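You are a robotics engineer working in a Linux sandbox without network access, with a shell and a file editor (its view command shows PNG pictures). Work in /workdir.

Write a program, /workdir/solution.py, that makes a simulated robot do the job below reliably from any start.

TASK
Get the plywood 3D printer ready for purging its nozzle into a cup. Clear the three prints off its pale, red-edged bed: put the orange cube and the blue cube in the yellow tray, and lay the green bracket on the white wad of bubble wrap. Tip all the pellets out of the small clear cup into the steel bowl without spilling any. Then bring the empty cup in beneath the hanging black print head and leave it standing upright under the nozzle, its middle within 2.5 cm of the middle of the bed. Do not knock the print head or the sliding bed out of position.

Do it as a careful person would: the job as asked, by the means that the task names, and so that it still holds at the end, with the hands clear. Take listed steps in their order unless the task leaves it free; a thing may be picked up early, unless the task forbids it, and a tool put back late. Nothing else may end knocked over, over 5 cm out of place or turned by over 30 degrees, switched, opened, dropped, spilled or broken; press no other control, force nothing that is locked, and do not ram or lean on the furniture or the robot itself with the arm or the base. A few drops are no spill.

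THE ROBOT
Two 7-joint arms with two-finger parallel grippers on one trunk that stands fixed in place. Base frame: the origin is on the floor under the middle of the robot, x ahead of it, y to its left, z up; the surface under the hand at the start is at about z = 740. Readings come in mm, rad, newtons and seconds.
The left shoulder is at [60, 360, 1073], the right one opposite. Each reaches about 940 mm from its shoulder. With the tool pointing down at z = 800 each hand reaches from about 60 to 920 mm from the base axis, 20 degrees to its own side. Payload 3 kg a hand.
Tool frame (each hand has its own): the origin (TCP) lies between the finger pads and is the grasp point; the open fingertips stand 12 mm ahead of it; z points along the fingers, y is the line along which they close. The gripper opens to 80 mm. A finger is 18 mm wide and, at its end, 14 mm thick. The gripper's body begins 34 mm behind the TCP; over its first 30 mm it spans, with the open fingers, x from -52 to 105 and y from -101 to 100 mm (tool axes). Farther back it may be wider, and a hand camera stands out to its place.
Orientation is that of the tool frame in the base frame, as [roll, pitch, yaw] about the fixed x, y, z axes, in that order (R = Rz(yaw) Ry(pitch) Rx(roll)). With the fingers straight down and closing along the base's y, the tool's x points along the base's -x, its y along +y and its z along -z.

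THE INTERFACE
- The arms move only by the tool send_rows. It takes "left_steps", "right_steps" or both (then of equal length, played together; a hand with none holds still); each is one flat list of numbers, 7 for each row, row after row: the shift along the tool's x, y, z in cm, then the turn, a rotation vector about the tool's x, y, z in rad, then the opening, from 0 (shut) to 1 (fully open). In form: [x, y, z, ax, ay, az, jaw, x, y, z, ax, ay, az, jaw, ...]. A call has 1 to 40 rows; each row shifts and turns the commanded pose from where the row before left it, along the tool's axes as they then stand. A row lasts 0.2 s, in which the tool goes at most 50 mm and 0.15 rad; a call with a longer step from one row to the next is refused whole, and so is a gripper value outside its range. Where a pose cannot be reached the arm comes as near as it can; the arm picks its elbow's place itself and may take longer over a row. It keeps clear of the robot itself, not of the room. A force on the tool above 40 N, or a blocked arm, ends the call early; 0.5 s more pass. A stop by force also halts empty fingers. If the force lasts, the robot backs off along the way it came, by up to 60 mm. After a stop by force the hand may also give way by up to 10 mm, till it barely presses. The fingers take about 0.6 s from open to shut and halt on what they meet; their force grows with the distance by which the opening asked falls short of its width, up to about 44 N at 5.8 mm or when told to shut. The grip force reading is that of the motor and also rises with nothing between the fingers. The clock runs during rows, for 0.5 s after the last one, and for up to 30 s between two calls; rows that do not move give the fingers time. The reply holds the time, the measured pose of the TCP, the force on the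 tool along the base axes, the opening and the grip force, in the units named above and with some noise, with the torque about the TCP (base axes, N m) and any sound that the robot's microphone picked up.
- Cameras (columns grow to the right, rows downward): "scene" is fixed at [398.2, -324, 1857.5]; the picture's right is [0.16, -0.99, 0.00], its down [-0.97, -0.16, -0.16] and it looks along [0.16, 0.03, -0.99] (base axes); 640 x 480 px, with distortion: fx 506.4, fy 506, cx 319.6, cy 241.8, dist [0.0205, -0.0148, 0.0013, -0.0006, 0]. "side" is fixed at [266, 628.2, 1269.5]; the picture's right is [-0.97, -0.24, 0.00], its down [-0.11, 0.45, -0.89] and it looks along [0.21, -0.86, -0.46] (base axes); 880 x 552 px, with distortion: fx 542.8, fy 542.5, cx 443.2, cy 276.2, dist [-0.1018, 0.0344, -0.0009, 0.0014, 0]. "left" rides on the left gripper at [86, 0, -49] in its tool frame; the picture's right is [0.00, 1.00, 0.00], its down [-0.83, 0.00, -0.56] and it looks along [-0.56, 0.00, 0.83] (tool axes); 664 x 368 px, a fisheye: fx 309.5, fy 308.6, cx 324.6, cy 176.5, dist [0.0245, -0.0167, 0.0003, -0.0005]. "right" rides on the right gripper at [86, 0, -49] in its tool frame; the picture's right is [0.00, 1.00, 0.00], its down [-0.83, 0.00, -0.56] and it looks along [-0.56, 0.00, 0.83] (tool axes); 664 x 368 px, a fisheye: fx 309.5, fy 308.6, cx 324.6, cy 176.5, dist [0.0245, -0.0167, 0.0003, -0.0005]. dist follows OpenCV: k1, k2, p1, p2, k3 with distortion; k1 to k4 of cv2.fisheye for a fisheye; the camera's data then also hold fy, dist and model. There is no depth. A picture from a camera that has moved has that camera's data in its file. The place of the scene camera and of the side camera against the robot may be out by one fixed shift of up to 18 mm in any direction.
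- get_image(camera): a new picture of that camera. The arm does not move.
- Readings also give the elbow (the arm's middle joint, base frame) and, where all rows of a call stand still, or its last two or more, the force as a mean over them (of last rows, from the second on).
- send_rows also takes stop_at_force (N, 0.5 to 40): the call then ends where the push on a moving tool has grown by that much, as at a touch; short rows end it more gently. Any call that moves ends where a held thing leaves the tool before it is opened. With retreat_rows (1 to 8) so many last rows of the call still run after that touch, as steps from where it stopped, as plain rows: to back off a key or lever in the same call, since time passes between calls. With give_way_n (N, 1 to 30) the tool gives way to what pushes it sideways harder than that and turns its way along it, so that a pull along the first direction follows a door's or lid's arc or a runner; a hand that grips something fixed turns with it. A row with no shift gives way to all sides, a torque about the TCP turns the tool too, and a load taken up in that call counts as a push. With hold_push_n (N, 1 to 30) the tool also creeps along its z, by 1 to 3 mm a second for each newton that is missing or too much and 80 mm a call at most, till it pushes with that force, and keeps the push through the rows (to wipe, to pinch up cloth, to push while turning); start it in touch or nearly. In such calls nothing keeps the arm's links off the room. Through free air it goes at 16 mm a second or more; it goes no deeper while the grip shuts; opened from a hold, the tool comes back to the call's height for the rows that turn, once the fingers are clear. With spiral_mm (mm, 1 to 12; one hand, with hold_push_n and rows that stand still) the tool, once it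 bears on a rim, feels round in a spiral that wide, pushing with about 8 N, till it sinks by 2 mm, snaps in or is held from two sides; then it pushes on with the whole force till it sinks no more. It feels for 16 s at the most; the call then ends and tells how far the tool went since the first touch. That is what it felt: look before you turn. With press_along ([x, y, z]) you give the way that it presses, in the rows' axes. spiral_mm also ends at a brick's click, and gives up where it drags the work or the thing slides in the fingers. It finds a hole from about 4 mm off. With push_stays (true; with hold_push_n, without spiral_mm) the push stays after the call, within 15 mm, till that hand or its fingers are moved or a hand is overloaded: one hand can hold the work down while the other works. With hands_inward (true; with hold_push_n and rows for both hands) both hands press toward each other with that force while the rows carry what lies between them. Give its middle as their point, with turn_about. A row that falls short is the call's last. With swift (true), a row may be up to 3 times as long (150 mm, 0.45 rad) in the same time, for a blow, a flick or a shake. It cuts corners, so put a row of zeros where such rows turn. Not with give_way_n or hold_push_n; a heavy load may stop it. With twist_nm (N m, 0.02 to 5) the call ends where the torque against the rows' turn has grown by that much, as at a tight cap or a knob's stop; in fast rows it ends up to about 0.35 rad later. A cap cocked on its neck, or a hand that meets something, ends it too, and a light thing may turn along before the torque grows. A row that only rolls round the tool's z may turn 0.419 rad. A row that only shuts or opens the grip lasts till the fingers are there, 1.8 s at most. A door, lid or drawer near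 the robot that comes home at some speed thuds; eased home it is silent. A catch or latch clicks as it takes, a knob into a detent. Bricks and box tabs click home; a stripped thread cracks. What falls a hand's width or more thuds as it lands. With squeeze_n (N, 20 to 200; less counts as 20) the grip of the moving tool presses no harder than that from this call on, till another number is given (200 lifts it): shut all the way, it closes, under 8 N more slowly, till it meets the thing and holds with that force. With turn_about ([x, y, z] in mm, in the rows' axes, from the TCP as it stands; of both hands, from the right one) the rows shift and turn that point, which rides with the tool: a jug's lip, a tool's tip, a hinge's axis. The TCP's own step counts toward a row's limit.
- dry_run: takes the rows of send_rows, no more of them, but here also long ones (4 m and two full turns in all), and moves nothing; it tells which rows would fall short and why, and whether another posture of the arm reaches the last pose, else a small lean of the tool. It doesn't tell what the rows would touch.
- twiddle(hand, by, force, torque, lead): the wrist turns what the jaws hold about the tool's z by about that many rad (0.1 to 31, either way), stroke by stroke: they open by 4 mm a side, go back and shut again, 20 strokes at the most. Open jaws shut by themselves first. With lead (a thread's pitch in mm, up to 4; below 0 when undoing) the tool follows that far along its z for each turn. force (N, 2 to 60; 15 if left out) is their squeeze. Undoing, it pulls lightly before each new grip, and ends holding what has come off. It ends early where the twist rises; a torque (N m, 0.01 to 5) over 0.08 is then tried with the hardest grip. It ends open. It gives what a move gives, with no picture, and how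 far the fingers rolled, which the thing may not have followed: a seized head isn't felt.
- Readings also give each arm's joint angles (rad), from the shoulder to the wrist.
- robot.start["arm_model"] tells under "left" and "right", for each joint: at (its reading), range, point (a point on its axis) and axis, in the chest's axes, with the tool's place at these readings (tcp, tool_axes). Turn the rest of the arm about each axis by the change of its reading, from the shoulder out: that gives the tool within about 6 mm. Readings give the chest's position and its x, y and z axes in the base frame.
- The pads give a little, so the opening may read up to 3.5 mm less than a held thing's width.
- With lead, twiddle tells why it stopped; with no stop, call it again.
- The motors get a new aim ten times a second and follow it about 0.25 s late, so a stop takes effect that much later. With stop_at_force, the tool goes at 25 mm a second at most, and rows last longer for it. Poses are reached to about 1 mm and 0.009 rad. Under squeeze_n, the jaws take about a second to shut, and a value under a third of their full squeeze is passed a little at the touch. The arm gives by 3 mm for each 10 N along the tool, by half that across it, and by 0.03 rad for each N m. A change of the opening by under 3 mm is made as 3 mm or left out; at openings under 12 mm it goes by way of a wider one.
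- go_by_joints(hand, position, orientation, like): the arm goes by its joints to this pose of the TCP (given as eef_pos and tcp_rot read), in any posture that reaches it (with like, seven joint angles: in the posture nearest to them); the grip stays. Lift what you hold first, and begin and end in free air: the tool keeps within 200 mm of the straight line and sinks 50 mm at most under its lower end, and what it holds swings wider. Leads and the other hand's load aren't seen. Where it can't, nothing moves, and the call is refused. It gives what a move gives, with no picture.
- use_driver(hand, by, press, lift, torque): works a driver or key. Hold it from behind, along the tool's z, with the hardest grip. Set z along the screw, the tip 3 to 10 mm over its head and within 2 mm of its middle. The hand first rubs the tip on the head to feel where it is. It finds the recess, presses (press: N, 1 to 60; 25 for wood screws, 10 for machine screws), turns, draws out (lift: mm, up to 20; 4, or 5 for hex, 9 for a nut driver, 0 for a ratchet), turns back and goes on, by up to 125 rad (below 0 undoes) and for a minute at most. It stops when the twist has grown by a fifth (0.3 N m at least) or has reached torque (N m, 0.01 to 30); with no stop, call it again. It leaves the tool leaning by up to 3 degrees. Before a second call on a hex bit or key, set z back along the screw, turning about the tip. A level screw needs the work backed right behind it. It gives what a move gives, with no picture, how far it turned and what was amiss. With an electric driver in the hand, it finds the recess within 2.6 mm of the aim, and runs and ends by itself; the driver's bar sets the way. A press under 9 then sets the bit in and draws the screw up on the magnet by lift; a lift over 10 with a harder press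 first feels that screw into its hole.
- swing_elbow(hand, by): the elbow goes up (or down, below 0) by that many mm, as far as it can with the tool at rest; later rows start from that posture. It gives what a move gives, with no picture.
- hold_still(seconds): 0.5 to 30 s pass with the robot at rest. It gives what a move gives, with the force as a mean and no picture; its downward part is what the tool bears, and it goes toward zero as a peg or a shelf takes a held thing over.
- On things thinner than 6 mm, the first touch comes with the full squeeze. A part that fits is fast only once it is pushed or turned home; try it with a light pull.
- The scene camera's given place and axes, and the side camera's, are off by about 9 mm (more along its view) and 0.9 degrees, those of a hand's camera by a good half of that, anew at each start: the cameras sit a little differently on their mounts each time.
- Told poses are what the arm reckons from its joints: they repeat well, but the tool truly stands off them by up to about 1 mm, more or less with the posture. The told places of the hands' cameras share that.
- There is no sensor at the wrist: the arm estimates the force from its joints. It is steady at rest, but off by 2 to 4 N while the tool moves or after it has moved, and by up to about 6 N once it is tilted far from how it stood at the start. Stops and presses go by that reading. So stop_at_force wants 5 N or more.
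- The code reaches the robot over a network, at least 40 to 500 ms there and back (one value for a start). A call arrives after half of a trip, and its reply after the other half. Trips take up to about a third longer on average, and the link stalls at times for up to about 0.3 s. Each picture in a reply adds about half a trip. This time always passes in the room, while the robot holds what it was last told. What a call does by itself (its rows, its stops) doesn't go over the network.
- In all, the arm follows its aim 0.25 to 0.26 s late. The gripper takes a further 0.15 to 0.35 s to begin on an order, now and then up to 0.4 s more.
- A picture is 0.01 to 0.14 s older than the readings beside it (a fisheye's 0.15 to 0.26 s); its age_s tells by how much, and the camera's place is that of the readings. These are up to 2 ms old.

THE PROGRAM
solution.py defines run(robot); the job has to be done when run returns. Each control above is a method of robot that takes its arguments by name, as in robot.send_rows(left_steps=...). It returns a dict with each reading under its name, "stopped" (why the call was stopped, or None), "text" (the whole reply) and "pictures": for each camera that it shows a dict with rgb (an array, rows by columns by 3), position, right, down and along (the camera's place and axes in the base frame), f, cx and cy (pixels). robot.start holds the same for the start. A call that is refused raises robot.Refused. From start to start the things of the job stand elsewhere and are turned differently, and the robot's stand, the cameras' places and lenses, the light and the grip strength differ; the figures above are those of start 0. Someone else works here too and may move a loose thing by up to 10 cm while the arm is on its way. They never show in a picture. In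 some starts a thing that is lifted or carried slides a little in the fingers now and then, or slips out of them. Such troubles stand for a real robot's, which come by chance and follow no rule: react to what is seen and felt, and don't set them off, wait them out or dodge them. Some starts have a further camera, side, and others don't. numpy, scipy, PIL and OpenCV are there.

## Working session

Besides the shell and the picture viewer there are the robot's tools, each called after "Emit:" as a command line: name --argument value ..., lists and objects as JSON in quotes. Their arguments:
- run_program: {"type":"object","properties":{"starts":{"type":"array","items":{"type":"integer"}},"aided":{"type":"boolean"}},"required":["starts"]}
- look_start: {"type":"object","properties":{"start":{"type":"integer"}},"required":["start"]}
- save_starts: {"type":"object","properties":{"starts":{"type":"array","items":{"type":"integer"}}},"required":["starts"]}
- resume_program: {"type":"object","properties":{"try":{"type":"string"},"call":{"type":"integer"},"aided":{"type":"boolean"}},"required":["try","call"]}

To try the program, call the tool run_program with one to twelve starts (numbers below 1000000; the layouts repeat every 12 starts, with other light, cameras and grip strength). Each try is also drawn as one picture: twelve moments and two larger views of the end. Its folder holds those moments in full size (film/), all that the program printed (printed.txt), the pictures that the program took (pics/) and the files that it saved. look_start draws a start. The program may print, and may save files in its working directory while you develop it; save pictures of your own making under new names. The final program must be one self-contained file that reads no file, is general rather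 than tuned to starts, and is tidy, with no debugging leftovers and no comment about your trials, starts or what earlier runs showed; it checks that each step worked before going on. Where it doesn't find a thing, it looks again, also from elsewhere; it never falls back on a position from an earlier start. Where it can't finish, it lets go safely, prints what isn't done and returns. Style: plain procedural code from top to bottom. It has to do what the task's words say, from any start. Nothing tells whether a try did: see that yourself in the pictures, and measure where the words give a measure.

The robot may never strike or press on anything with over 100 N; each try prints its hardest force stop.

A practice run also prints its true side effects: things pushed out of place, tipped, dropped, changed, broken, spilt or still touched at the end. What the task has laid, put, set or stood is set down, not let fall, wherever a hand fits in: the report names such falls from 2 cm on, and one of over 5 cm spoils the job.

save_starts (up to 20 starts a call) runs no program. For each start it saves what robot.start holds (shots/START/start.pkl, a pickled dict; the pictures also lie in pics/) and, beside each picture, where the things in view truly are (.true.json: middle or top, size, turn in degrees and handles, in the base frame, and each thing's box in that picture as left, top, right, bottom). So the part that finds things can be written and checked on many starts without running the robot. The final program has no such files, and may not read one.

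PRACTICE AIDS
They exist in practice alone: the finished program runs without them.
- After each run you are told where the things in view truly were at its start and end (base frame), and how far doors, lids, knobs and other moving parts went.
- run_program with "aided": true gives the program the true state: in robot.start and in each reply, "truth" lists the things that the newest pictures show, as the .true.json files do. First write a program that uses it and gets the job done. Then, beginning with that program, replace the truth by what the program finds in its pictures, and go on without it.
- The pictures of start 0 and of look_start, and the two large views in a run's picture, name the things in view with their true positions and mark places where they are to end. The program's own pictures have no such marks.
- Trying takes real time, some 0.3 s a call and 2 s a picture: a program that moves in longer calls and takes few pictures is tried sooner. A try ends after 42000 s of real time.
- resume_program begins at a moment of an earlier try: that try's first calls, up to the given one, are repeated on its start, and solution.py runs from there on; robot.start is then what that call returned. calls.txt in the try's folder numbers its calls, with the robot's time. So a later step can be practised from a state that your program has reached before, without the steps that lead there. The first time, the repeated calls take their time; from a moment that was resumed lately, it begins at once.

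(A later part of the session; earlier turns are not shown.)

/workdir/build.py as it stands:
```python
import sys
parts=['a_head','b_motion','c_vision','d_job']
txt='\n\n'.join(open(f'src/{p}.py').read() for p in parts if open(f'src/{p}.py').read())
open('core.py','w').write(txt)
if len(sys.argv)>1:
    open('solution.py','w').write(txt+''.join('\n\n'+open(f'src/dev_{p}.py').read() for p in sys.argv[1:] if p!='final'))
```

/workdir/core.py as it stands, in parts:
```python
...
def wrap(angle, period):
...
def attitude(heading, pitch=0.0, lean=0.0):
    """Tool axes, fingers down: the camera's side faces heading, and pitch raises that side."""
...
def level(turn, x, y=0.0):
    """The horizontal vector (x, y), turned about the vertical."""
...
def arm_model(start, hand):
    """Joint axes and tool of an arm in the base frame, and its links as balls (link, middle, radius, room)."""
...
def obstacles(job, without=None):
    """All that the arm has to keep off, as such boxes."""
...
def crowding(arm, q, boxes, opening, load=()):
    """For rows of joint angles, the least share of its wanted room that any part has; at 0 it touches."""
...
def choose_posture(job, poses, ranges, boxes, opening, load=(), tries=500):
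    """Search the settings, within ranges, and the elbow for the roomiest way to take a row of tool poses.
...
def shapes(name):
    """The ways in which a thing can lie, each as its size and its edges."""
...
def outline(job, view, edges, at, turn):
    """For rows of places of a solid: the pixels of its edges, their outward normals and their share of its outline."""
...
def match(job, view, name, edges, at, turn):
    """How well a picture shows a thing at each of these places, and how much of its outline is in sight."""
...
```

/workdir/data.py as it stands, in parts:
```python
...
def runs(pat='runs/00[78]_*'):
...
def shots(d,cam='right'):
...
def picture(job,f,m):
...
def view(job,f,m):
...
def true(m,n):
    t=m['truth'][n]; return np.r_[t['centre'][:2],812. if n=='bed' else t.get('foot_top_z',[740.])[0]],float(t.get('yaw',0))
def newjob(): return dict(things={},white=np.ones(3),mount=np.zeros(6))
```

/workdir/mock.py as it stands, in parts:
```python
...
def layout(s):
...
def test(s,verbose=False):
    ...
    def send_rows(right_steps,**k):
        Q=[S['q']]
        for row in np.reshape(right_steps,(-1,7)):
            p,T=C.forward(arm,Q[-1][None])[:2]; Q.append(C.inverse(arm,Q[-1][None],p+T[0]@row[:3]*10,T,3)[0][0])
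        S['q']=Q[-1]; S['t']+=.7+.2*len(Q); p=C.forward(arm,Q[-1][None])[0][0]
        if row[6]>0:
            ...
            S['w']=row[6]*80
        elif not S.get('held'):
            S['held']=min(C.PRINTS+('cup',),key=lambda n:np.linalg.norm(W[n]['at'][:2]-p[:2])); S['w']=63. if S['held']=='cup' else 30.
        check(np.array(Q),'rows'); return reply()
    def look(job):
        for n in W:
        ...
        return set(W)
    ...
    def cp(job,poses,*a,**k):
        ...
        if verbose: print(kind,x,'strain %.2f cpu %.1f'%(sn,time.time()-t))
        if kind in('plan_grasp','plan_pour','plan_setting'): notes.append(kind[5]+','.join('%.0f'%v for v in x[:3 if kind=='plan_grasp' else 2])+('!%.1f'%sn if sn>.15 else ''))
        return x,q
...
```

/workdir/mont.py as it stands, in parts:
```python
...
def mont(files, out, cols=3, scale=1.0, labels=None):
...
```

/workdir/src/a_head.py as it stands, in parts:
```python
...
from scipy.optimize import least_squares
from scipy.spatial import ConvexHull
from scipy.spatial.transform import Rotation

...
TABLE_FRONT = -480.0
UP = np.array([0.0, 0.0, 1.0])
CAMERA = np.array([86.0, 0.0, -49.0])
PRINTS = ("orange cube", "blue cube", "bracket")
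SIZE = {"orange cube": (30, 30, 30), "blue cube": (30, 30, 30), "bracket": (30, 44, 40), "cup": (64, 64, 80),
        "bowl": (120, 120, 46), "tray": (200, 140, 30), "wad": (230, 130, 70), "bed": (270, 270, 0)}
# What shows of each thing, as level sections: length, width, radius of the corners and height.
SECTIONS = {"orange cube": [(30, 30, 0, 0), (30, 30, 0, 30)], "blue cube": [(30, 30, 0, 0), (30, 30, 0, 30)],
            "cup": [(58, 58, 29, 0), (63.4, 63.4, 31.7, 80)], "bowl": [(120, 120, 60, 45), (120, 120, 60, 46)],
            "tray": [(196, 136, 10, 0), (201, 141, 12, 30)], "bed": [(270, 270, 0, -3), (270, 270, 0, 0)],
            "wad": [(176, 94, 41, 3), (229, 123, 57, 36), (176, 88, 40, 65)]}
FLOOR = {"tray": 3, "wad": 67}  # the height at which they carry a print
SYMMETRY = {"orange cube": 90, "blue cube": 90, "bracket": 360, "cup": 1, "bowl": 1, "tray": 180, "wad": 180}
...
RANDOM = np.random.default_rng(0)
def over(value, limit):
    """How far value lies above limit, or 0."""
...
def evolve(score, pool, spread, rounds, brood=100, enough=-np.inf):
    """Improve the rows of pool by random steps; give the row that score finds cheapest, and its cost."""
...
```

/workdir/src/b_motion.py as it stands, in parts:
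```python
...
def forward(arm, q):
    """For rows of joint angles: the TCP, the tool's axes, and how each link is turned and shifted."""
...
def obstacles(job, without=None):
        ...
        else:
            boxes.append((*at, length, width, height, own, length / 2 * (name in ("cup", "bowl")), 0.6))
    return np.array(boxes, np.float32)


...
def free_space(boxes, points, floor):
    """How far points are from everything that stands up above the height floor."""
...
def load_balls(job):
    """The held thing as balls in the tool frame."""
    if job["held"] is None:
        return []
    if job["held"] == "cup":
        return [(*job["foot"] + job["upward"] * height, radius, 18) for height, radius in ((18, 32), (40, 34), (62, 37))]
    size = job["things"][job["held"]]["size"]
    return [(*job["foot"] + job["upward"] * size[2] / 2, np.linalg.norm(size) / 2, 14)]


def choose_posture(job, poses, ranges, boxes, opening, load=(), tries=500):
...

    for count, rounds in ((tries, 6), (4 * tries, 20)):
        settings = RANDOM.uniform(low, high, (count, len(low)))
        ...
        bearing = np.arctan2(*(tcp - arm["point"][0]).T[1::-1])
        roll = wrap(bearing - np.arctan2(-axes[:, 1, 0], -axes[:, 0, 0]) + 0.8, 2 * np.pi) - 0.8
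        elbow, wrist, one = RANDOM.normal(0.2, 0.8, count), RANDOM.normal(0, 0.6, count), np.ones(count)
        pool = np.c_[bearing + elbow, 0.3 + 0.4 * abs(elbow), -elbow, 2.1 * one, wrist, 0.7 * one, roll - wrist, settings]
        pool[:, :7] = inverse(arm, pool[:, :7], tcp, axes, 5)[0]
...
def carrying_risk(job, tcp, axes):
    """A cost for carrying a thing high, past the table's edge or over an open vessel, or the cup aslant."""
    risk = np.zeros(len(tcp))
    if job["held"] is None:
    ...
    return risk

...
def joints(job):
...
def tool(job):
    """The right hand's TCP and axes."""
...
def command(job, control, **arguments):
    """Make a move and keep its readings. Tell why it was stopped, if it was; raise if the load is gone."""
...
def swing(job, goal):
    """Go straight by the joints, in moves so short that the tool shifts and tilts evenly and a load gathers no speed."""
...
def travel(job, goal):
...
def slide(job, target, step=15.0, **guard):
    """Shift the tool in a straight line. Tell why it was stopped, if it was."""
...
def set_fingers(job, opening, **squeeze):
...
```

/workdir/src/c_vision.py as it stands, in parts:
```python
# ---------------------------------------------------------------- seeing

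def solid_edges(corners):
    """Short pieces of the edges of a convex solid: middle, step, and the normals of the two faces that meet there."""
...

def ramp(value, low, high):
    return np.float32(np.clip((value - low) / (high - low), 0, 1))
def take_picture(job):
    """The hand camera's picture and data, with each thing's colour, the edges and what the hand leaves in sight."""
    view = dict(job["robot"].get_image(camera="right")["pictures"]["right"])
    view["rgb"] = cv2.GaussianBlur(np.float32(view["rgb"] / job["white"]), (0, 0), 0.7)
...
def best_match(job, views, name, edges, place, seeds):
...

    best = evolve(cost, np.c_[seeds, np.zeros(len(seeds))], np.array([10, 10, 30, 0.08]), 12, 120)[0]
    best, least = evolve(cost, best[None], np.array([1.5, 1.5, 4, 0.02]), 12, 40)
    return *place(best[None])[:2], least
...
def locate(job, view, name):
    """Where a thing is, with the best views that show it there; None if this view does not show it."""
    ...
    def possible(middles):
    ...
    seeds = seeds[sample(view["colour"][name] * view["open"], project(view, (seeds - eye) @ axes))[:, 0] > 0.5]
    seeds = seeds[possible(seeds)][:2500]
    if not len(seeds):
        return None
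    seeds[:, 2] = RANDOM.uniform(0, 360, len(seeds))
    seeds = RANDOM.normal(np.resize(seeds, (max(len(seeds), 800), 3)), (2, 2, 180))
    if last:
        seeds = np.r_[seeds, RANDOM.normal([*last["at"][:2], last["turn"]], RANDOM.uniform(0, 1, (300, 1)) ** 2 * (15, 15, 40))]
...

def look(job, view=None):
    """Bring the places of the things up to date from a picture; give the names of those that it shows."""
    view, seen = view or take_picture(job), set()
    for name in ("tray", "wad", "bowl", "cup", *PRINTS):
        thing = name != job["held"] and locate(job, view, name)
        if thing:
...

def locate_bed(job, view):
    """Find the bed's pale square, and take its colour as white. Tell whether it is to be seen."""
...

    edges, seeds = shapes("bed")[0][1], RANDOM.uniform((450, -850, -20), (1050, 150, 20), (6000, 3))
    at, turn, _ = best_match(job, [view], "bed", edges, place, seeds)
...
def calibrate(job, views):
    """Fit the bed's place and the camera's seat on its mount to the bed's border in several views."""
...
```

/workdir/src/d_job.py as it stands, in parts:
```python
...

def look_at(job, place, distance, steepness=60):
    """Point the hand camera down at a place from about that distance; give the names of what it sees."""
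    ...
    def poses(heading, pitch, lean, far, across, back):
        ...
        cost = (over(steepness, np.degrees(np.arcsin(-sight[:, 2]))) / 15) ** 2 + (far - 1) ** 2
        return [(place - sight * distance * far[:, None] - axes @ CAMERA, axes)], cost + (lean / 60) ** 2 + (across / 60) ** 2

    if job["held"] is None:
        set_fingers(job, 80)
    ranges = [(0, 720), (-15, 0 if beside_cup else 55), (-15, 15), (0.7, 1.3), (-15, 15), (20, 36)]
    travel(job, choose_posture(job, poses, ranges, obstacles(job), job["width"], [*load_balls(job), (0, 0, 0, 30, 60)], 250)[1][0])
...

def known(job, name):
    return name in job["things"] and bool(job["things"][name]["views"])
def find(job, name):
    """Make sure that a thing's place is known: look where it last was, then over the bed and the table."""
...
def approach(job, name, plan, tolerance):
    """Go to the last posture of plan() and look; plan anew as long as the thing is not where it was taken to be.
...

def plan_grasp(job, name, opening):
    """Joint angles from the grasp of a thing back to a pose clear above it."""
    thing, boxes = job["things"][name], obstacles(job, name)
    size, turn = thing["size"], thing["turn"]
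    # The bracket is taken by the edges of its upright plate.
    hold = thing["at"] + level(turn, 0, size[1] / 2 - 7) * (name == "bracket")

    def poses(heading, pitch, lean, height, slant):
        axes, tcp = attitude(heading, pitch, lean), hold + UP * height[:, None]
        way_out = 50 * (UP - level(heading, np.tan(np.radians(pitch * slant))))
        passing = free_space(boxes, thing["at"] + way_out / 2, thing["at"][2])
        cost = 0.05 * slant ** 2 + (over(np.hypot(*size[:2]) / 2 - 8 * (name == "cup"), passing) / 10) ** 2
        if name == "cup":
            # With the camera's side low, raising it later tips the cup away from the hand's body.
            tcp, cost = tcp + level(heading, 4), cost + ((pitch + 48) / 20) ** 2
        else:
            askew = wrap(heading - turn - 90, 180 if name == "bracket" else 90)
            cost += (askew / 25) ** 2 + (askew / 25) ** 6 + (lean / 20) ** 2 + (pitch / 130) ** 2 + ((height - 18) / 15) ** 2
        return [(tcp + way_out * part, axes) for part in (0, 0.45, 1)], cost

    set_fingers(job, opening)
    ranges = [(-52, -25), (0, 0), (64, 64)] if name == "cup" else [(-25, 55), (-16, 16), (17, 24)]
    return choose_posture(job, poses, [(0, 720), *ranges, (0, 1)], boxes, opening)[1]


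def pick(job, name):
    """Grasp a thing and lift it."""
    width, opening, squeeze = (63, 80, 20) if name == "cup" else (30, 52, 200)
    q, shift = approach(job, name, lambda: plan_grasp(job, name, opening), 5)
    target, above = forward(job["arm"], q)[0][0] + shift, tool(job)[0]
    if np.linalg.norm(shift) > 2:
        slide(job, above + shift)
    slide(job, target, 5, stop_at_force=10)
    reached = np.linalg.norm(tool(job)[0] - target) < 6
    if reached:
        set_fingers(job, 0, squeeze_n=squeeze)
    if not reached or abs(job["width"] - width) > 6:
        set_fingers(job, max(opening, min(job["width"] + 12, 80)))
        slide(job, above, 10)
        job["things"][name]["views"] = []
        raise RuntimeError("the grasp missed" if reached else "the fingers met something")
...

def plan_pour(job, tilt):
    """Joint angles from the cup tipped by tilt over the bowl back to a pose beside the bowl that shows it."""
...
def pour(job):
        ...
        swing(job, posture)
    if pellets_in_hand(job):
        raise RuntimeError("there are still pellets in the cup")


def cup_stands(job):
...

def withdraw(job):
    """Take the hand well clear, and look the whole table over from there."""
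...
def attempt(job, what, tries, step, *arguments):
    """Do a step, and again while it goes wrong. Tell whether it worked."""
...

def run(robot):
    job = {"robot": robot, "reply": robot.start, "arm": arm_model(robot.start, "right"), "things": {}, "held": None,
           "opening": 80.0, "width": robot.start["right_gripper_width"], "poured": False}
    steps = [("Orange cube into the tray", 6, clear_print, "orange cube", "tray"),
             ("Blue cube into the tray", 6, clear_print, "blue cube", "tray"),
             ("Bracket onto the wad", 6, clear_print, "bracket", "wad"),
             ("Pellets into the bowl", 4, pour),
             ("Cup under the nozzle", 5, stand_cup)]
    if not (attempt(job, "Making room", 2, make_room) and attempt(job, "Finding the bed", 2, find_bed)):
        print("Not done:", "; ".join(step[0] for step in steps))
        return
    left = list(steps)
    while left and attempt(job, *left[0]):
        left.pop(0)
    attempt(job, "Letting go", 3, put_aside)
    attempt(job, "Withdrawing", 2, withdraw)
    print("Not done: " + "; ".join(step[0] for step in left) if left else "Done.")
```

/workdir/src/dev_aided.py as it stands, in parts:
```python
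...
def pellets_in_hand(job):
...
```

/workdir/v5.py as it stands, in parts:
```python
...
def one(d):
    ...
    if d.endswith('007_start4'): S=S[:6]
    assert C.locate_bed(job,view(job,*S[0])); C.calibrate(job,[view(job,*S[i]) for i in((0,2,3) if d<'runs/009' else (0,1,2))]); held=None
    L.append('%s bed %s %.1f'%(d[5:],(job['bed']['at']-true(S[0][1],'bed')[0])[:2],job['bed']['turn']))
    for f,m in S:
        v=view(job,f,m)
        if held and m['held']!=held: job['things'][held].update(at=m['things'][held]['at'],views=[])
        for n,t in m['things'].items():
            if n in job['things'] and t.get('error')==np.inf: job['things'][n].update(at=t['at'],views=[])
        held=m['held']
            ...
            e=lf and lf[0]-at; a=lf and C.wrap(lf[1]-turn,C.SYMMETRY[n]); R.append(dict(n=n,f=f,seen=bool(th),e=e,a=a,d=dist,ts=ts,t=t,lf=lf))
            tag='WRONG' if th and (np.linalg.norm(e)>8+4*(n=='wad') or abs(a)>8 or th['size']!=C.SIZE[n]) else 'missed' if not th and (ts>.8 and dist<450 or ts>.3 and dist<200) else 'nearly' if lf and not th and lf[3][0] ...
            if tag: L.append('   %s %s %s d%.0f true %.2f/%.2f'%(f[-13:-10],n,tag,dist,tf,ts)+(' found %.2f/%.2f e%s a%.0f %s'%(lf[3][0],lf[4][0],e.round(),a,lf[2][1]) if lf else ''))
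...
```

```bash
cd /workdir; cat > g1.py <<'E'
import os; os.environ['OMP_NUM_THREADS']=os.environ['OPENBLAS_NUM_THREADS']='1'
import pickle,numpy as np,core as C,sys
from multiprocessing import Pool
st=pickle.load(open('shots/0/start.pkl','rb')); arm=C.arm_model(st,'right'); PR=eval(sys.argv[1]); LR=eval(sys.argv[2])
def one(a):
    bed,x,y=a; job=dict(arm=arm,reply=st,things={},held=None,bed=dict(at=np.r_[bed,812.],turn=0.)); B=C.obstacles(job); out=[]
    for h in range(0,180,30):
        def poses(flip,pitch,lean,slant):
            hh=h+180*(flip>0); ax=C.attitude(hh,pitch,lean); tcp=job['bed']['at']+[x,y,22]; way=float(sys.argv[3])*(C.UP-C.level(hh,np.tan(np.radians(pitch*slant))))
            return [(tcp+way*p,ax) for p in(0,1)],(lean/40)**2
        try:
            s,q=C.choose_posture(job,poses,[(-1,1),PR,LR,(0,1)],B,56,(),200); out.append('%3.1f(%3.0f,%3.0f)'%(min(C.crowding(arm,q,B,56).min(),9),s[1],s[2]))
        except RuntimeError: out.append('  -         ')
    return '%s %4d %4d  %s'%(bed,x,y,' '.join(out))
for r in Pool(2).imap(one,[(b,x,y) for b in((695,-455),(795,-405)) for x in(10,45,80) for y in(-115,-50,30,110)]): print(r)
E
time python3 g1.py '(-35,70)' '(-22,22)' 50; for d in runs/00[78]*; do grep -A12 plan_grasp $d/log.txt | awk '/plan_grasp/{p=$0;n=0} /send/{n++; if(n==2){for(i=1;i<=NF;i++) if($i ~ /^w[0-9]/) w=substr($i,2); if (w>31 && w<50) print p,w}}'; done
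```

```text
(695, -455)   10 -115  0.7(-30, 10) 0.4( 51,-22) 0.4( 49, 21) 0.9( 50, 11) 0.5( 53,  6) 0.8( 51,-16)
(695, -455)   10  -50  1.1( 35,-11) 0.4(-31, 15) 0.3(-16, 11) 0.6( 38, 15) 1.3( 40,  0) 1.5( 36,  0)
(695, -455)   10   30  1.3( 34, -1) 0.7( 27,-12) 0.6( 28,-13) 0.1( 37, 19) 0.7( 24, 12) 0.9( 26, 11)
(695, -455)   10  110  0.9( 35,  8) 0.7(-30,  4) 0.6(-30, 13)   -            -          0.4( 51, 21)
(695, -455)   45 -115    -            -            -          0.2( 56,  5) 0.4( 55, -8) 0.4( 51,-22)
(695, -455)   45  -50  0.9( 38,-12)   -          0.2(-19, 15) 0.2( 37, 18) 0.9( 45, 13) 1.2( 40, -2)
(695, -455)   45   30  0.8( 37,  1) 0.5( 42,-16) 0.1( 32,-17)   -            -          0.6( 35, 14)
(695, -455)   45  110    -            -            -            -            -            -         
(695, -455)   80 -115    -            -            -          0.2( 55, 12) 0.4( 54,-11)   -         
(695, -455)   80  -50  0.5( 43,-17)   -            -            -          0.5( 52, 19) 1.0( 43,  1)
(695, -455)   80   30  0.6( 40,  1)   -            -            -            -          0.4( 40, 18)
(695, -455)   80  110    -            -            -            -            -            -         
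(795, -405)   10 -115  0.8(-30, 11)   -          0.4( 49, 21) 0.9( 50, 12) 0.6( 53, 11) 0.7( 51,-14)
(795, -405)   10  -50  1.0( 42,-13) 0.4(-30, 15) 0.3( 16,-13) 0.6( 37, 14) 1.1( 42,  1) 1.2( 32, -0)
(795, -405)   10   30  1.0( 32, -3) 0.9(-29, 10) 0.6( 28,-13) 0.1( 37, 19) 0.6(-24,-12) 1.0( 41, 11)
(795, -405)   10  110  0.7( 38,  2) 0.8(-30,  6) 0.6( 50,-19) 0.2( 40,-19)   -          0.3( 49, 22)
(795, -405)   45 -115    -            -            -          0.2( 56,  6) 0.4( 55, -9) 0.4( 51,-22)
(795, -405)   45  -50  0.9( 40,-13)   -            -          0.2( 37, 18) 0.9( 46, 11) 1.1( 46, -4)
(795, -405)   45   30  0.7( 45, -5) 0.5(-30, 14) 0.2( 30,-16)   -            -          0.6( 41, 16)
(795, -405)   45  110    -            -            -            -            -            -         
(795, -405)   80 -115    -            -            -          0.2( 55, 12) 0.4( 54, -9)   -         
(795, -405)   80  -50  0.7( 50,-18)   -            -            -          0.5( 51, 21) 0.9( 52, -3)
(795, -405)   80   30  0.4( 41, -1)   -            -            -            -          0.5( 47, 19)
(795, -405)   80  110    -            -            -            -            -            -         
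    plan_grasp [ 60.6  35.1 -16.   21.2   0.6] 36.5
    plan_grasp [ 61.3  37.1 -16.   20.7   0.1] 36.2
    plan_grasp [ 62.8  33.9 -15.7  20.8   0.8] 36.8
    plan_grasp [422.   32.9 -16.   21.4   1. ] 37.1
    plan_grasp [ 62.1  32.6 -16.   21.5   1. ] 36.5
    plan_grasp [423.   32.6 -16.   22.3   1. ] 36.5
real	0m23.752s
user	0m45.667s
sys	0m0.505s
```

```bash
cd /workdir; python3 - <<'E'
s=open('src/b_motion.py').read()
s=s.replace("for count, rounds in ((tries, 6), (4 * tries, 20)):","for count, rounds, twist in ((tries, 6, 0.6), (4 * tries, 20, 1.6)):").replace("RANDOM.normal(0, 0.6, count), np.ones","RANDOM.normal(0, twist, count), np.ones")
s=s.replace('''        roll = wrap(bearing - np.arctan2(-axes[:, 1, 0], -axes[:, 0, 0]) + 0.8, 2 * np.pi) - 0.8
''','').replace('''        pool = np.c_[bearing''','''        roll = wrap(bearing - np.arctan2(-axes[:, 1, 0], -axes[:, 0, 0]) - wrist + 0.8, 2 * np.pi) - 0.8
        pool = np.c_[bearing''').replace("roll - wrist, settings","roll, settings")
open('src/b_motion.py','w').write(s)
s=open('g1.py').read().replace("'%3.1f(%3.0f,%3.0f)'%(min(C.crowding(arm,q,B,56).min(),9),s[1],s[2])","'%3.1f(%3.0f,%3.0f,%4.1f)'%(min(C.crowding(arm,q,B,56).min(),9),s[1],s[2],q[0,4])").replace("'  -         '","'  -              '").replace("((695,-455),(795,-405))","((745,-455),)").replace("(),200","(),500")
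open('g1.py','w').write(s+"print(arm['low'],arm['high'])\n")
E
python3 build.py; time python3 g1.py '(-35,60)' '(-22,22)' 50; python3 g1.py '(-35,60)' '(-22,22)' 25; python3 - <<'E'
import mock,core as C
for s in range(12):
    b,W=mock.layout(s); print(s,[(*(W[n]['at']-b)[:2].astype(int).tolist(),int(W[n]['turn'])) for n in C.PRINTS])
E
```

```text
(745, -455)   10 -115  0.8(-30, 11, 0.6) 0.4( 51,-22, 2.3) 0.4( 49, 21,-0.0) 0.8( 52,  9,-0.5) 0.6( 55,  0,-1.3) 0.7( 52,-14, 0.9)
(745, -455)   10  -50  1.0( 29, -7,-0.0) 0.6( 51,-13, 2.1) 0.4(-17, 13, 0.2) 0.7( 38, 15,-0.5) 1.4( 40,  1,-0.9) 1.5( 35,  1,-0.4)
(745, -455)   10   30  1.1(-28,  1, 1.0) 1.1( 32, -9, 1.4) 0.6(-28, 13, 0.7) 0.1( 37, 19, 0.3) 0.7( 23, 12, 1.0) 0.9( 36, 12,-0.3)
(745, -455)   10  110  1.0( 51,  6, 2.5) 0.8(-30,  0, 0.4) 0.7( 53, -9, 2.3) 0.1( 40,-20, 0.9)   -               0.4( 51, 22, 2.6)
(745, -455)   45 -115    -                 -                 -               0.3( 56,  6, 0.2) 0.4( 55, -8,-1.0) 0.4( 51,-22,-1.5)
(745, -455)   45  -50  1.0( 41,-11,-0.5)   -                 -               0.2( 37, 18,-0.6) 1.0( 47, 11,-1.4) 1.2( 40,  1,-0.5)
(745, -455)   45   30  0.8( 44, -0,-0.6) 1.0( 52, -8, 2.5) 0.5( 51,-21, 2.5)   -                 -               0.6( 38, 15,-0.3)
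(745, -455)   45  110    -               0.3( 53, 15, 2.2)   -                 -                 -                 -              
(745, -455)   80 -115    -                 -                 -               0.2( 55, 12,-0.3) 0.4( 54,-10,-0.2)   -              
(745, -455)   80  -50  0.7( 49,-18, 0.1)   -                 -                 -               0.5( 51, 19,-0.6) 1.0( 43,  1,-0.7)
(745, -455)   80   30  1.0( 51,  9, 2.4) 0.3( 56, -5, 2.5)   -                 -                 -               0.5( 51, 21, 2.5)
(745, -455)   80  110    -                 -                 -                 -                 -                 -              
[-2.86234 -1.72788 -2.86234  0.10472 -2.86234 -0.57596 -3.64774] [2.86234 1.72788 2.86234 3.03687 2.86234 2.4     2.07694]
(745, -455)   10 -115  0.8(-30, 11, 0.4) 0.4( 51,-22, 2.3) 0.5( 47, 19,-0.4) 0.9( 52, 10,-0.9) 0.6( 54,  4,-1.6) 0.7(-30,  2,-0.3)
(745, -455)   10  -50  1.0( 33, -8, 0.0) 0.7( 52,-13, 2.1) 0.4(-16, 13, 0.3) 0.7( 37, 13,-0.1) 1.5( 48,  1,-1.3) 1.5( 35,  1,-0.4)
(745, -455)   10   30  1.1(-28,  1, 0.2) 1.0( 31, -6, 1.3) 0.7( 28,-12, 0.7) 0.3( 34, 16,-1.3) 0.7( 22, 10, 0.2) 0.9( 36, 11,-0.6)
(745, -455)   10  110  1.0( 51,  5, 2.5) 0.8(-30,  1, 0.8) 0.7(-30, 13, 1.4) 0.3( 37,-17, 0.8)   -               0.4( 51, 22, 2.6)
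(745, -455)   45 -115    -                 -                 -               0.3( 56,  6,-0.1) 0.4( 55, -8,-0.9) 0.4( 51,-22,-1.6)
(745, -455)   45  -50  1.0( 41,-11,-0.5)   -               0.2( 16,-14, 0.2) 0.4( 34, 16,-0.1) 0.9( 52,  3,-1.3) 1.2( 39,  1,-0.3)
(745, -455)   45   30  0.9( 49, -2, 2.3) 0.8( 47,-16, 2.3) 0.4( 31,-15, 0.8)   -               0.2( 33, 17, 0.0) 0.6( 32, 13, 0.1)
(745, -455)   45  110    -               0.2( 47, 12, 2.0)   -                 -                 -                 -              
(745, -455)   80 -115    -                 -                 -               0.2( 55, 12,-0.8) 0.4( 54,-10,-0.2)   -              
(745, -455)   80  -50  0.6( 49,-18, 0.0)   -                 -                 -               0.6( 51, 19, 0.8) 0.9( 45,  3,-0.1)
(745, -455)   80   30  0.9( 51,  9, 2.4) 0.1(-32, 17,-0.4)   -                 -                 -               0.4( 37, 16,-0.3)
(745, -455)   80  110    -                 -                 -                 -                 -                 -              
[-2.86234 -1.72788 -2.86234  0.10472 -2.86234 -0.57596 -3.64774] [2.86234 1.72788 2.86234 3.03687 2.86234 2.4     2.07694]
0 [(23, -26, 43), (2, -83, -7), (-103, 100, 4)]
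1 [(-114, -36, 76), (-76, 68, -43), (69, 42, 88)]
2 [(-19, 89, -112), (-23, -81, -169), (43, 41, -5)]
3 [(-6, -31, 166), (-40, -114, -29), (27, 33, -89)]
4 [(-48, -117, 120), (-29, -16, -35), (-7, 68, 154)]
5 [(4, 40, 0), (55, -38, -2), (-54, 8, -155)]
6 [(33, 73, -82), (-82, -55, 52), (-78, 65, -167)]
7 [(-9, -112, 89), (42, -55, -37), (14, 110, -60)]
8 [(73, 10, -7), (15, -32, -168), (-108, -10, 14)]
9 [(-80, 44, 90), (-7, 86, -46), (-99, 101, -57)]
10 [(5, 43, -56), (-77, 57, -76), (-121, -12, -33)]
11 [(-32, -18, 67), (-19, -94, 124), (-117, -54, -95)]
real	0m23.269s
user	0m43.619s
sys	0m0.751s
```

```bash
cd /workdir
cat > v6.py <<'E'
from data import *; import cv2; from mont import mont
cal=pickle.load(open('tmp/cal.pkl','rb')); E=C.shapes('bracket')[0][1]; L=[]
for d in runs():
    if d.endswith('start4'): continue
    job={**newjob(),**cal[d]}
    for f,m in shots(d):
        if 'bracket' not in m['seen'] or m['held']=='bracket': continue
        at,turn=true(m,'bracket')
        if at[2]!=812 or np.linalg.norm(at-m['tool'][0])>190: continue
        v=view(job,f,m); p,n,s=C.outline(job,v,E,at[None],np.array([turn])); fit,sight=C.match(job,v,'bracket',E,at[None],np.array([turn]))
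        if sight[0]<.95: continue
        c=p.mean(); r=abs(p-c).max(); k=150/r; im=cv2.warpAffine(np.uint8((v['rgb'][...,::-1].clip(0,255)/255)**.55*255),np.array([[k,0,170-k*c.real],[0,k,170-k*c.imag]]),(340,340),flags=cv2.INTER_CUBIC)
        for q in (p[0][s[0]>1e-6]-c)*k+170+170j: cv2.circle(im,(round(q.real),round(q.imag)),1,(0,0,255),-1)
        L.append((-r,f[5:],im))
L.sort(key=lambda x:x[0]); mont([x[2] for x in L[:10]],'tmp/m.png',5,1,[x[1] for x in L])
E
rm -f tmp/m.png; python3 v6.py
```

```text
(no output)
```

View /workdir/tmp/m.png

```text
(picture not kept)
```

```bash
cd /workdir; python3 - <<'E'
def edit(f,*pairs):
    s=open(f).read()
    for a,b in pairs:
        if isinstance(a,tuple):
            i=s.index(a[0]); j=s.index(a[1],i) if a[1] else len(s); s=s[:i]+b+s[j:]
        else:
            assert a in s,a; s=s.replace(a,b)
    open(f,'w').write(s)
import inspect
open('ed.py','w').write('''def edit(f,*pairs):
    """pairs: (old,new) or ((from,upto),new)"""
    s=open(f).read()
    for a,b in pairs:
        if isinstance(a,tuple):
            i=s.index(a[0]); j=s.index(a[1],i) if a[1] else len(s); s=s[:i]+b+s[j:]
        else:
            assert a in s,a; s=s.replace(a,b)
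    open(f,'w').write(s)
''')
edit('src/a_head.py',("from scipy.spatial import ConvexHull\n",""),(', "bed": (270, 270, 0)}','}'),
 ('PRINTS = ("orange cube", "blue cube", "bracket")','PRINTS = {"orange cube": "tray", "blue cube": "tray", "bracket": "wad"}'),
 ('FLOOR =','BRACKET_SIDE = [(0, 0), (44, 0), (44, 40), (39.5, 40), (39.4, 35), (11, 4.6), (0, 4.5)]\nFLOOR ='))
edit('src/c_vision.py',(('def solid_edges','def ramp'),'''def solid_edges(rings):
    """Short pieces of the edges of a solid between level rings: middle, step, and the normals of the two faces there."""
    rings, pieces = np.array(rings, float), []
    around, upward = np.roll(rings, -1, 1) - rings, np.diff(rings, axis=0)
    wall, lid = np.cross(around[1:], upward), UP + 0 * rings[:1]
    edges = np.r_[np.stack([rings, around, np.r_[wall, lid], np.r_[-lid, wall]], 2),
                  np.stack([rings[:-1], upward, np.roll(wall, 1, 1), wall], 2)]
    for start, step, one, other in edges.reshape(-1, 4, 3):
        count = int(np.linalg.norm(step) / np.ptp(rings) ** 0.5) + 1
        pieces += [(start + step * (i + 0.5) / count, step / count, one, other) for i in range(count)]
    return np.float32(pieces)


def edges_of(name):
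    """The edges of a thing that is given by its sections."""
    rings = []
    for length, width, radius, height in SECTIONS[name]:
        around = np.radians(np.arange(7.5, 360, 15 if radius else 90))
        rings.append([((length / 2 - radius) * np.sign(x) + radius * x, (width / 2 - radius) * np.sign(y) + radius * y, height)
                      for x, y in zip(np.cos(around), np.sin(around))])
    edges = solid_edges(rings)
    if name == "cup":  # its rim shows all round
        edges[edges[:, 0, 2] == SIZE[name][2], 2:] = UP, -UP
    return edges


def shapes(name):
    """The ways in which a thing can lie, each as its size and its edges."""
    if name != "bracket":
        return [(SIZE[name], edges_of(name))]
    rings, ways = np.array([[(x, y, z) for x, y in BRACKET_SIDE] for z in (0, 30)]), []
    for angles in (90, 90, 0), (-90, 90, -90), (90, 0, 0), (0, 180, 0), (90, 90, 138):  # on its foot, back, sides and face
        turned = Rotation.from_euler("ZXZ", angles, degrees=True).as_matrix().T
        low, high = (rings @ turned).min((0, 1)), (rings @ turned).max((0, 1))
        edges = np.float32(solid_edges(rings) @ turned)
        edges[:, 0] -= low + (high - low) * (0.5, 0.5, 0)
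        ways.append((tuple((high - low).round()), edges))
    return ways


'''),('shapes("bed")[0][1]','edges_of("bed")'),
('''    view = dict(job["robot"].get_image''','''    command(job, "hold_still", seconds=0.5)
    view = dict(job["robot"].get_image'''),
('''    best = evolve(cost, np.c_[seeds, np.zeros(len(seeds))], np.array([10, 10, 30, 0.08]), 12, 120)[0]
''','''    stride = 8 + edges[:, 0, 0].max() / 5
    best = evolve(cost, np.c_[seeds, np.zeros(len(seeds))], np.array([stride, stride, 40, 0.08]), 16, 160)[0]
'''),
('''    seeds[:, 2] = RANDOM.uniform(0, 360, len(seeds))
    seeds = RANDOM.normal(np.resize(seeds, (max(len(seeds), 800), 3)), (2, 2, 180))
''','''    seeds = RANDOM.normal(np.resize(seeds, (2500, 3)), (3, 3, 360))  # from here on, the third column is the turn
'''),("possible(seeds)][:2500]","possible(seeds)]"),
("def look(job, view=None):","def look(job):"),('''    view, seen = view or take_picture(job), set()''','''    job["view"], seen = take_picture(job), set()'''),('and locate(job, view, name)','and locate(job, job["view"], name)'),
("def locate_bed(job, view):","def locate_bed(job):"),('''    edges, seeds = edges_of("bed"), RANDOM''','''    view, edges, seeds = take_picture(job), edges_of("bed"), RANDOM'''))
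edit('src/b_motion.py',('length / 2 * (name in ("cup", "bowl"))','width / 2 * {"cup": 1, "bowl": 1, "wad": 0.7}.get(name, 0)'),
('''"""A cost for carrying a thing high, past the table's edge or over an open vessel, or the cup aslant."""
    risk = np.zeros(len(tcp))''','''"""A cost for passing as low as loose things stand, and for a load that is high, aslant or over no safe ground."""
    risk = 0.5 * np.minimum(over(870, tcp[:, 2]) / 40, 1)'''))
edit('src/d_job.py',
("def look_at(job, place, distance, steepness=60):","def look_at(job, place, distance, steepness=60, headings=(0, 720)):"),
('''        return [(place - sight * distance * far[:, None] - axes @ CAMERA, axes)], cost + (lean / 60) ** 2 + (across / 60) ** 2
''','''        tcp = place - sight * distance * far[:, None] - axes @ CAMERA
        return [(tcp, axes)], cost + (lean / 60) ** 2 + (across / 60) ** 2 + (over(880, tcp[:, 2]) / 20) ** 2
'''),("ranges = [(0, 720), (-15, 0 if","ranges = [headings, (-15, 0 if"),("(0.7, 1.3), (-15, 15), (20, 36)]","(0.7, 1.3), (-15, 15), (24, 38)]"),
('def known(','''def survey(job):
    """Take the hand well clear, and look the whole table over from there."""
    def poses(heading, pitch, x, y):
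        tcp = job["bed"]["at"] + np.c_[x - 290, y + 260, 0 * x + 250]
        return [(tcp, attitude(heading, pitch))], ((heading - 180) ** 2 + x ** 2 + y ** 2) / 200 ** 2

    set_fingers(job, 80)
    travel(job, choose_posture(job, poses, [(170, 190), (18, 24), (-40, 40), (-40, 40)], obstacles(job), 80, (), 100)[1][0])
    look(job)


def find_bed(job):
    """Find the bed, turning the hand for other views if need be; then measure it from two more sides."""
    first = joints(job)
    for roll in 0.5, -0.5, 0:
        if locate_bed(job):
            break
        swing(job, first + roll * np.eye(7)[6])
    else:
        raise RuntimeError("it is not to be seen")
    look(job)
    views = [job["view"]]
    for x, y, distance, headings in (-20, 0, 250, (30, 110)), (-70, -30, 160, (240, 340)):
        look_at(job, job["bed"]["at"] + level(job["bed"]["turn"], x, y), distance, 55, headings)
        views.append(job["view"])
        calibrate(job, views)


def find_things(job):
    survey(job)
    for name in SIZE:
        find(job, name)


def known('''),
(('def plan_grasp','def plan_pour'),'''def plan_grasp(job, name, opening):
    """Joint angles from the grasp of a thing back to a pose clear above it."""
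    thing, boxes = job["things"][name], obstacles(job, name)
    size, turn = thing["size"], thing["turn"]

    def poses(heading, pitch, lean, height, slant):
        askew, hold, cost = wrap(heading - turn - 90, min(SYMMETRY[name], 180)), thing["at"], 0.05 * slant ** 2
        if name == "cup":
            # With the camera's side low, raising it later tips the cup away from the hand's body.
            hold, cost = hold + level(heading, 4), cost + ((pitch + 48) / 20) ** 2
        else:
            cost += (lean / 20) ** 2 + (pitch / 130) ** 2 + ((height - 18) / 20) ** 2
        if name == "bracket":
            # It is taken by the edges of its upright plate or, where there is no room for that, by the plate's top.
            by_top = (abs(askew) > 50) & (size[2] >= 40)
            askew, height = np.where(by_top, wrap(askew, 90), askew), np.where(by_top, size[2] + 2, height)
            hold = hold + level(turn, 0, np.where(by_top, size[1] / 2 - 2, 15 * (size[1] < 50)))
            cost += 0.5 * by_top + (askew / 28) ** 6
        way_out = 50 * (UP - level(heading, np.tan(np.radians(pitch * slant))))
        passing = free_space(boxes, thing["at"] + way_out / 2, thing["at"][2])
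        cost += np.tanh((askew / 25) ** 2) + (over(np.hypot(*size[:2]) / 2 - 8 * (name == "cup"), passing) / 10) ** 2
        return [(hold + UP * height[:, None] + way_out * part, attitude(heading, pitch, lean)) for part in (0, 0.45, 1)], cost

    set_fingers(job, opening)
    ranges = [(-52, -25), (0, 0), (64, 64)] if name == "cup" else [(-32, 62), (-22, 22), (17, size[2] - 5)]
    return choose_posture(job, poses, [(0, 720), *ranges, (0, 1)], boxes, opening)[1]


def pick(job, name):
    """Grasp a thing and lift it."""
    narrowest, opening, squeeze = (55, 80, 20) if name == "cup" else (2, 54, 200)
    q, shift = approach(job, name, lambda: plan_grasp(job, name, opening), 5)
    thing, target, above = job["things"][name], forward(job["arm"], q)[0][0] + shift, tool(job)[0]
    if np.linalg.norm(shift) > 2:
        slide(job, above + shift)
    slide(job, target, 5, stop_at_force=10)
    reached = np.linalg.norm(tool(job)[0] - target) < 6
    if reached:
        set_fingers(job, 0, squeeze_n=squeeze)
    if not reached or not narrowest < job["width"] < opening - 6:
        set_fingers(job, min(opening + 4, 80))
        slide(job, above, 10)
        thing["views"] = []
        raise RuntimeError("the grasp missed" if reached else "the fingers met something")
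    tcp, axes = tool(job)
    # A thing that lies flat against the pads has turned with them; one that is held by its corners has not.
    kept = (1, job["width"] > thing["size"][0] + 1.5, 1)
    upward, under_weight = UP @ axes * kept, thing["at"] + level(thing["turn"], 0, 7 * (name == "bracket"))
    job.update({"held": name, "held width": job["width"], "upward": upward / np.linalg.norm(upward),
                "foot": (under_weight - tcp) @ axes * (1, name == "bracket", 1), "facing": level(thing["turn"], 1) @ axes})
    slide(job, above, 8)


def plan_setting(job, middle, turn, reach):
    """Joint angles from setting the held thing down, within reach (x, y) of middle, back to a pose above."""
    size, boxes, upward = job["things"][job["held"]]["size"], obstacles(job), job["upward"]
    pitch, lean = np.degrees([np.arcsin(upward[0]), np.arctan2(-upward[1], -upward[2])])
    radius = size[0] / 2 if job["held"] == "cup" else np.hypot(*size[:2]) / 2

    def poses(heading, tipped, x, y):
        axes, spot = attitude(heading, pitch + tipped, lean), middle + level(turn, x, y)
        tcp = spot + UP * size[1] / 2 * abs(np.sin(np.radians(tipped)))[:, None] - axes @ job["foot"]
        cost = (tipped / 25) ** 2 + 0.1 * (x / reach[0]) ** 2 + 0.1 * (y / reach[1]) ** 2
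        cost += (over(radius + 14, free_space(boxes, spot + UP * 10, middle[2])) / 10) ** 2
        cost += (over(job["bed"]["at"][0] + TABLE_FRONT + 45, spot[:, 0]) / 30) ** 2
        return [(tcp + UP * height, axes) for height in (0, 25, 55)], cost

    most = {"cup": 0, "bracket": 5}.get(job["held"], 20)
    ranges = [(0, 720), (-most, most), (-reach[0], reach[0]), (-reach[1], reach[1])]
    return choose_posture(job, poses, ranges, boxes, min(job["width"] + 18, 80))[1]


def set_down(job, target):
    """Lower the TCP to target, or till the held thing touches; let go, rise and look at it."""
    name, above = job["held"], tool(job)[0]
    if not slide(job, target + UP * 14, 5, stop_at_force=9):
        slide(job, target, 2, stop_at_force=7)
    if tool(job)[0][2] > target[2] + 18:
        slide(job, above, 10)
        raise RuntimeError("something is in the way")
    tcp, axes = tool(job)
    job["held"], facing = None, axes @ job["facing"]
    job["things"][name].update(at=tcp + axes @ job["foot"], turn=np.degrees(np.arctan2(facing[1], facing[0])), views=[])
    set_fingers(job, min(job["width"] + 18, 80))
    slide(job, np.r_[tcp[:2], above[2]], 10)
    if name == "cup" or name not in look(job):
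        look_at(job, job["things"][name]["at"] + UP * SIZE[name][2] / 2, 200, 70)
    find(job, name)


def lies_on(job, name, support):
    if not (known(job, name) and support in job["things"]):
        return False
    thing, under = job["things"][name], job["things"][support]
    offset = level(-under["turn"], *(thing["at"] - under["at"])[:2])
    return all(abs(offset[:2]) < np.array(under["size"][:2]) / 2 - 12)


def clear_print(job, name, support):
    """Take a print to the tray or the wad, and see that it lies there."""
    def plan():
        under = job["things"][support]
        return plan_setting(job, under["at"] + UP * FLOOR[support], under["turn"], (55, 25) if support == "tray" else (12, 2))

    if job["held"] is None:
        find(job, support)
        find(job, name)
        if lies_on(job, name, support):
            return
        pick(job, name)
    q, shift = approach(job, support, plan, 8)
    set_down(job, forward(job["arm"], q)[0][0] + shift)
    if not lies_on(job, name, support):
        raise RuntimeError(f"the {name} has not come to lie on the {support}")


'''),
('''    if job["held"] is None:
        pick(job, "cup")
    q, shift = approach(job, "bowl"''','''    if job["held"] is None:
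        for name in "bowl", "cup":
            if name not in look_at(job, job["things"][name]["at"] + UP * 40, 230):
                job["things"][name]["views"] = []
                find(job, name)
        pick(job, "cup")
    q, _ = approach(job, "bowl"'''),
('''    if pellets_in_hand(job):
        raise RuntimeError("there are still pellets in the cup")
''','''    if pellets_in_hand(job):
        raise RuntimeError("there are still pellets in the cup")
    job["emptied"] = True
'''),
(('def withdraw','# ------------------'),''),
(('def run(',None),'''def run(robot):
    job = {"robot": robot, "reply": robot.start, "arm": arm_model(robot.start, "right"), "things": {}, "held": None,
           "opening": 80.0, "width": robot.start["right_gripper_width"], "white": np.ones(3), "mount": np.zeros(6),
           "poured": False, "emptied": False}
    if attempt(job, "Making room", 2, make_room) and attempt(job, "Finding the bed", 3, find_bed):
        if attempt(job, "Finding the things", 2, find_things):
            # The second round is for a print that the others had hemmed in.
            for name, support in [*PRINTS.items()] * 2:
                if not attempt(job, f"Clearing the {name}", 5, clear_print, name, support):
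                    if not attempt(job, "Letting go", 3, put_aside):
                        break
        if all(lies_on(job, *pair) for pair in PRINTS.items()) and attempt(job, "Pouring", 4, pour):
            attempt(job, "Standing the cup", 5, stand_cup)
        attempt(job, "Letting go", 3, put_aside)
        attempt(job, "Withdrawing", 2, survey)
    undone = [f"{name} to the {support}" for name, support in PRINTS.items() if not lies_on(job, name, support)]
    undone += ["pellets into the bowl"] * (not job["emptied"]) + ["cup under the nozzle"] * (not cup_stands(job))
    print("Not done: " + "; ".join(undone) if undone else "Done.")
'''))
edit('mock.py',('C.PRINTS+(\'cup\',)',"(*C.PRINTS,'cup')"),("'%.0f'%v for v in x[:3","'%.0f'%v for v in x[:4"))
edit('data.py',("def newjob","C.command=lambda *a,**k:None\ndef newjob"))
edit('v5.py',("assert C.locate_bed(job,view(job,*S[0]))","picture(job,*S[0]); assert C.locate_bed(job)"),("t.get('error')==np.inf","(t.get('error')==np.inf or t.get('views')==0)"),
("    for f,m in S:\n","    if d<'runs/009': job['things'].update({n:dict(at=true(S[-1][1],n)[0]+[4,3,0],turn=true(S[-1][1],n)[1]+2,size=C.SIZE[n],views=[view(job,*S[0])]) for n in('tray','wad')})\n    for f,m in S:\n"),("ts>.8 and dist<450","ts>.8 and dist<min(450,2.3*(v['position'][2]-at[2]-30))"))
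E
python3 build.py; time python3 v5.py | grep -v ' bed '
```

```text
   006 tray WRONG d621 true 0.47/0.65 found 0.90/0.68 e[2. 9. 0.] a-0 140
   076 bracket WRONG d148 true 0.43/1.00 found 0.61/1.00 e[-2. -4.  2.] a14 44.0
   081 bowl missed d129 true 0.35/0.32 found 0.00/0.00 e[46. 70.  0.] a-0 120
   126 bracket WRONG d403 true 0.50/0.57 found 0.84/0.49 e[0. 1. 2.] a-4 40.0
tray 82 t 0.80 fit [58.3 67.5 86. ] near 42 [61.5 67.5 85.9] err [1.1 2.  2.6] bias [-0.1  0.   0. ] ang [0.2 0.9]
wad 54 t 0.98 fit [54.9 69.3 85.6] near 18 [71.4 72.5 81.4] err [2.3 4.2 5. ] bias [-0.1  1.6  0. ] ang [1.6 5.1]
bowl 74 t 0.39 fit [52.4 76.8 90.9] near 9 [72.  73.4 83.8] err [1.  1.7 3.6] bias [-0.3 -1.   0. ] ang [0.3 0.5]
cup 60 t 0.54 fit [52.1 66.5 75.8] near 16 [55.3 62.8 70.7] err [1.6 2.3 2.5] bias [-0.3  0.2  0. ] ang [0.2 0.5]
orange cube 77 t 0.18 fit [58.  81.  93.4] near 47 [58.  85.3 95.2] err [1.2 2.1 2.8] bias [-0.1  0.1 -0.4] ang [0.5 2.1]
blue cube 68 t 0.17 fit [52.4 78.5 97.8] near 42 [74.7 94.2 98.9] err [1.2 2.1 3.7] bias [-0.3  0.  -0.3] ang [0.4 1.9]
bracket 72 t 1.09 fit [60.5 70.8 85. ] near 42 [60.5 68.5 76.7] err [1.4 3.3 5.2] bias [-0.1 -0.   0.5] ang [ 0.6 14.5]
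real	3m30.005s
user	6m49.664s
sys	0m3.175s
```

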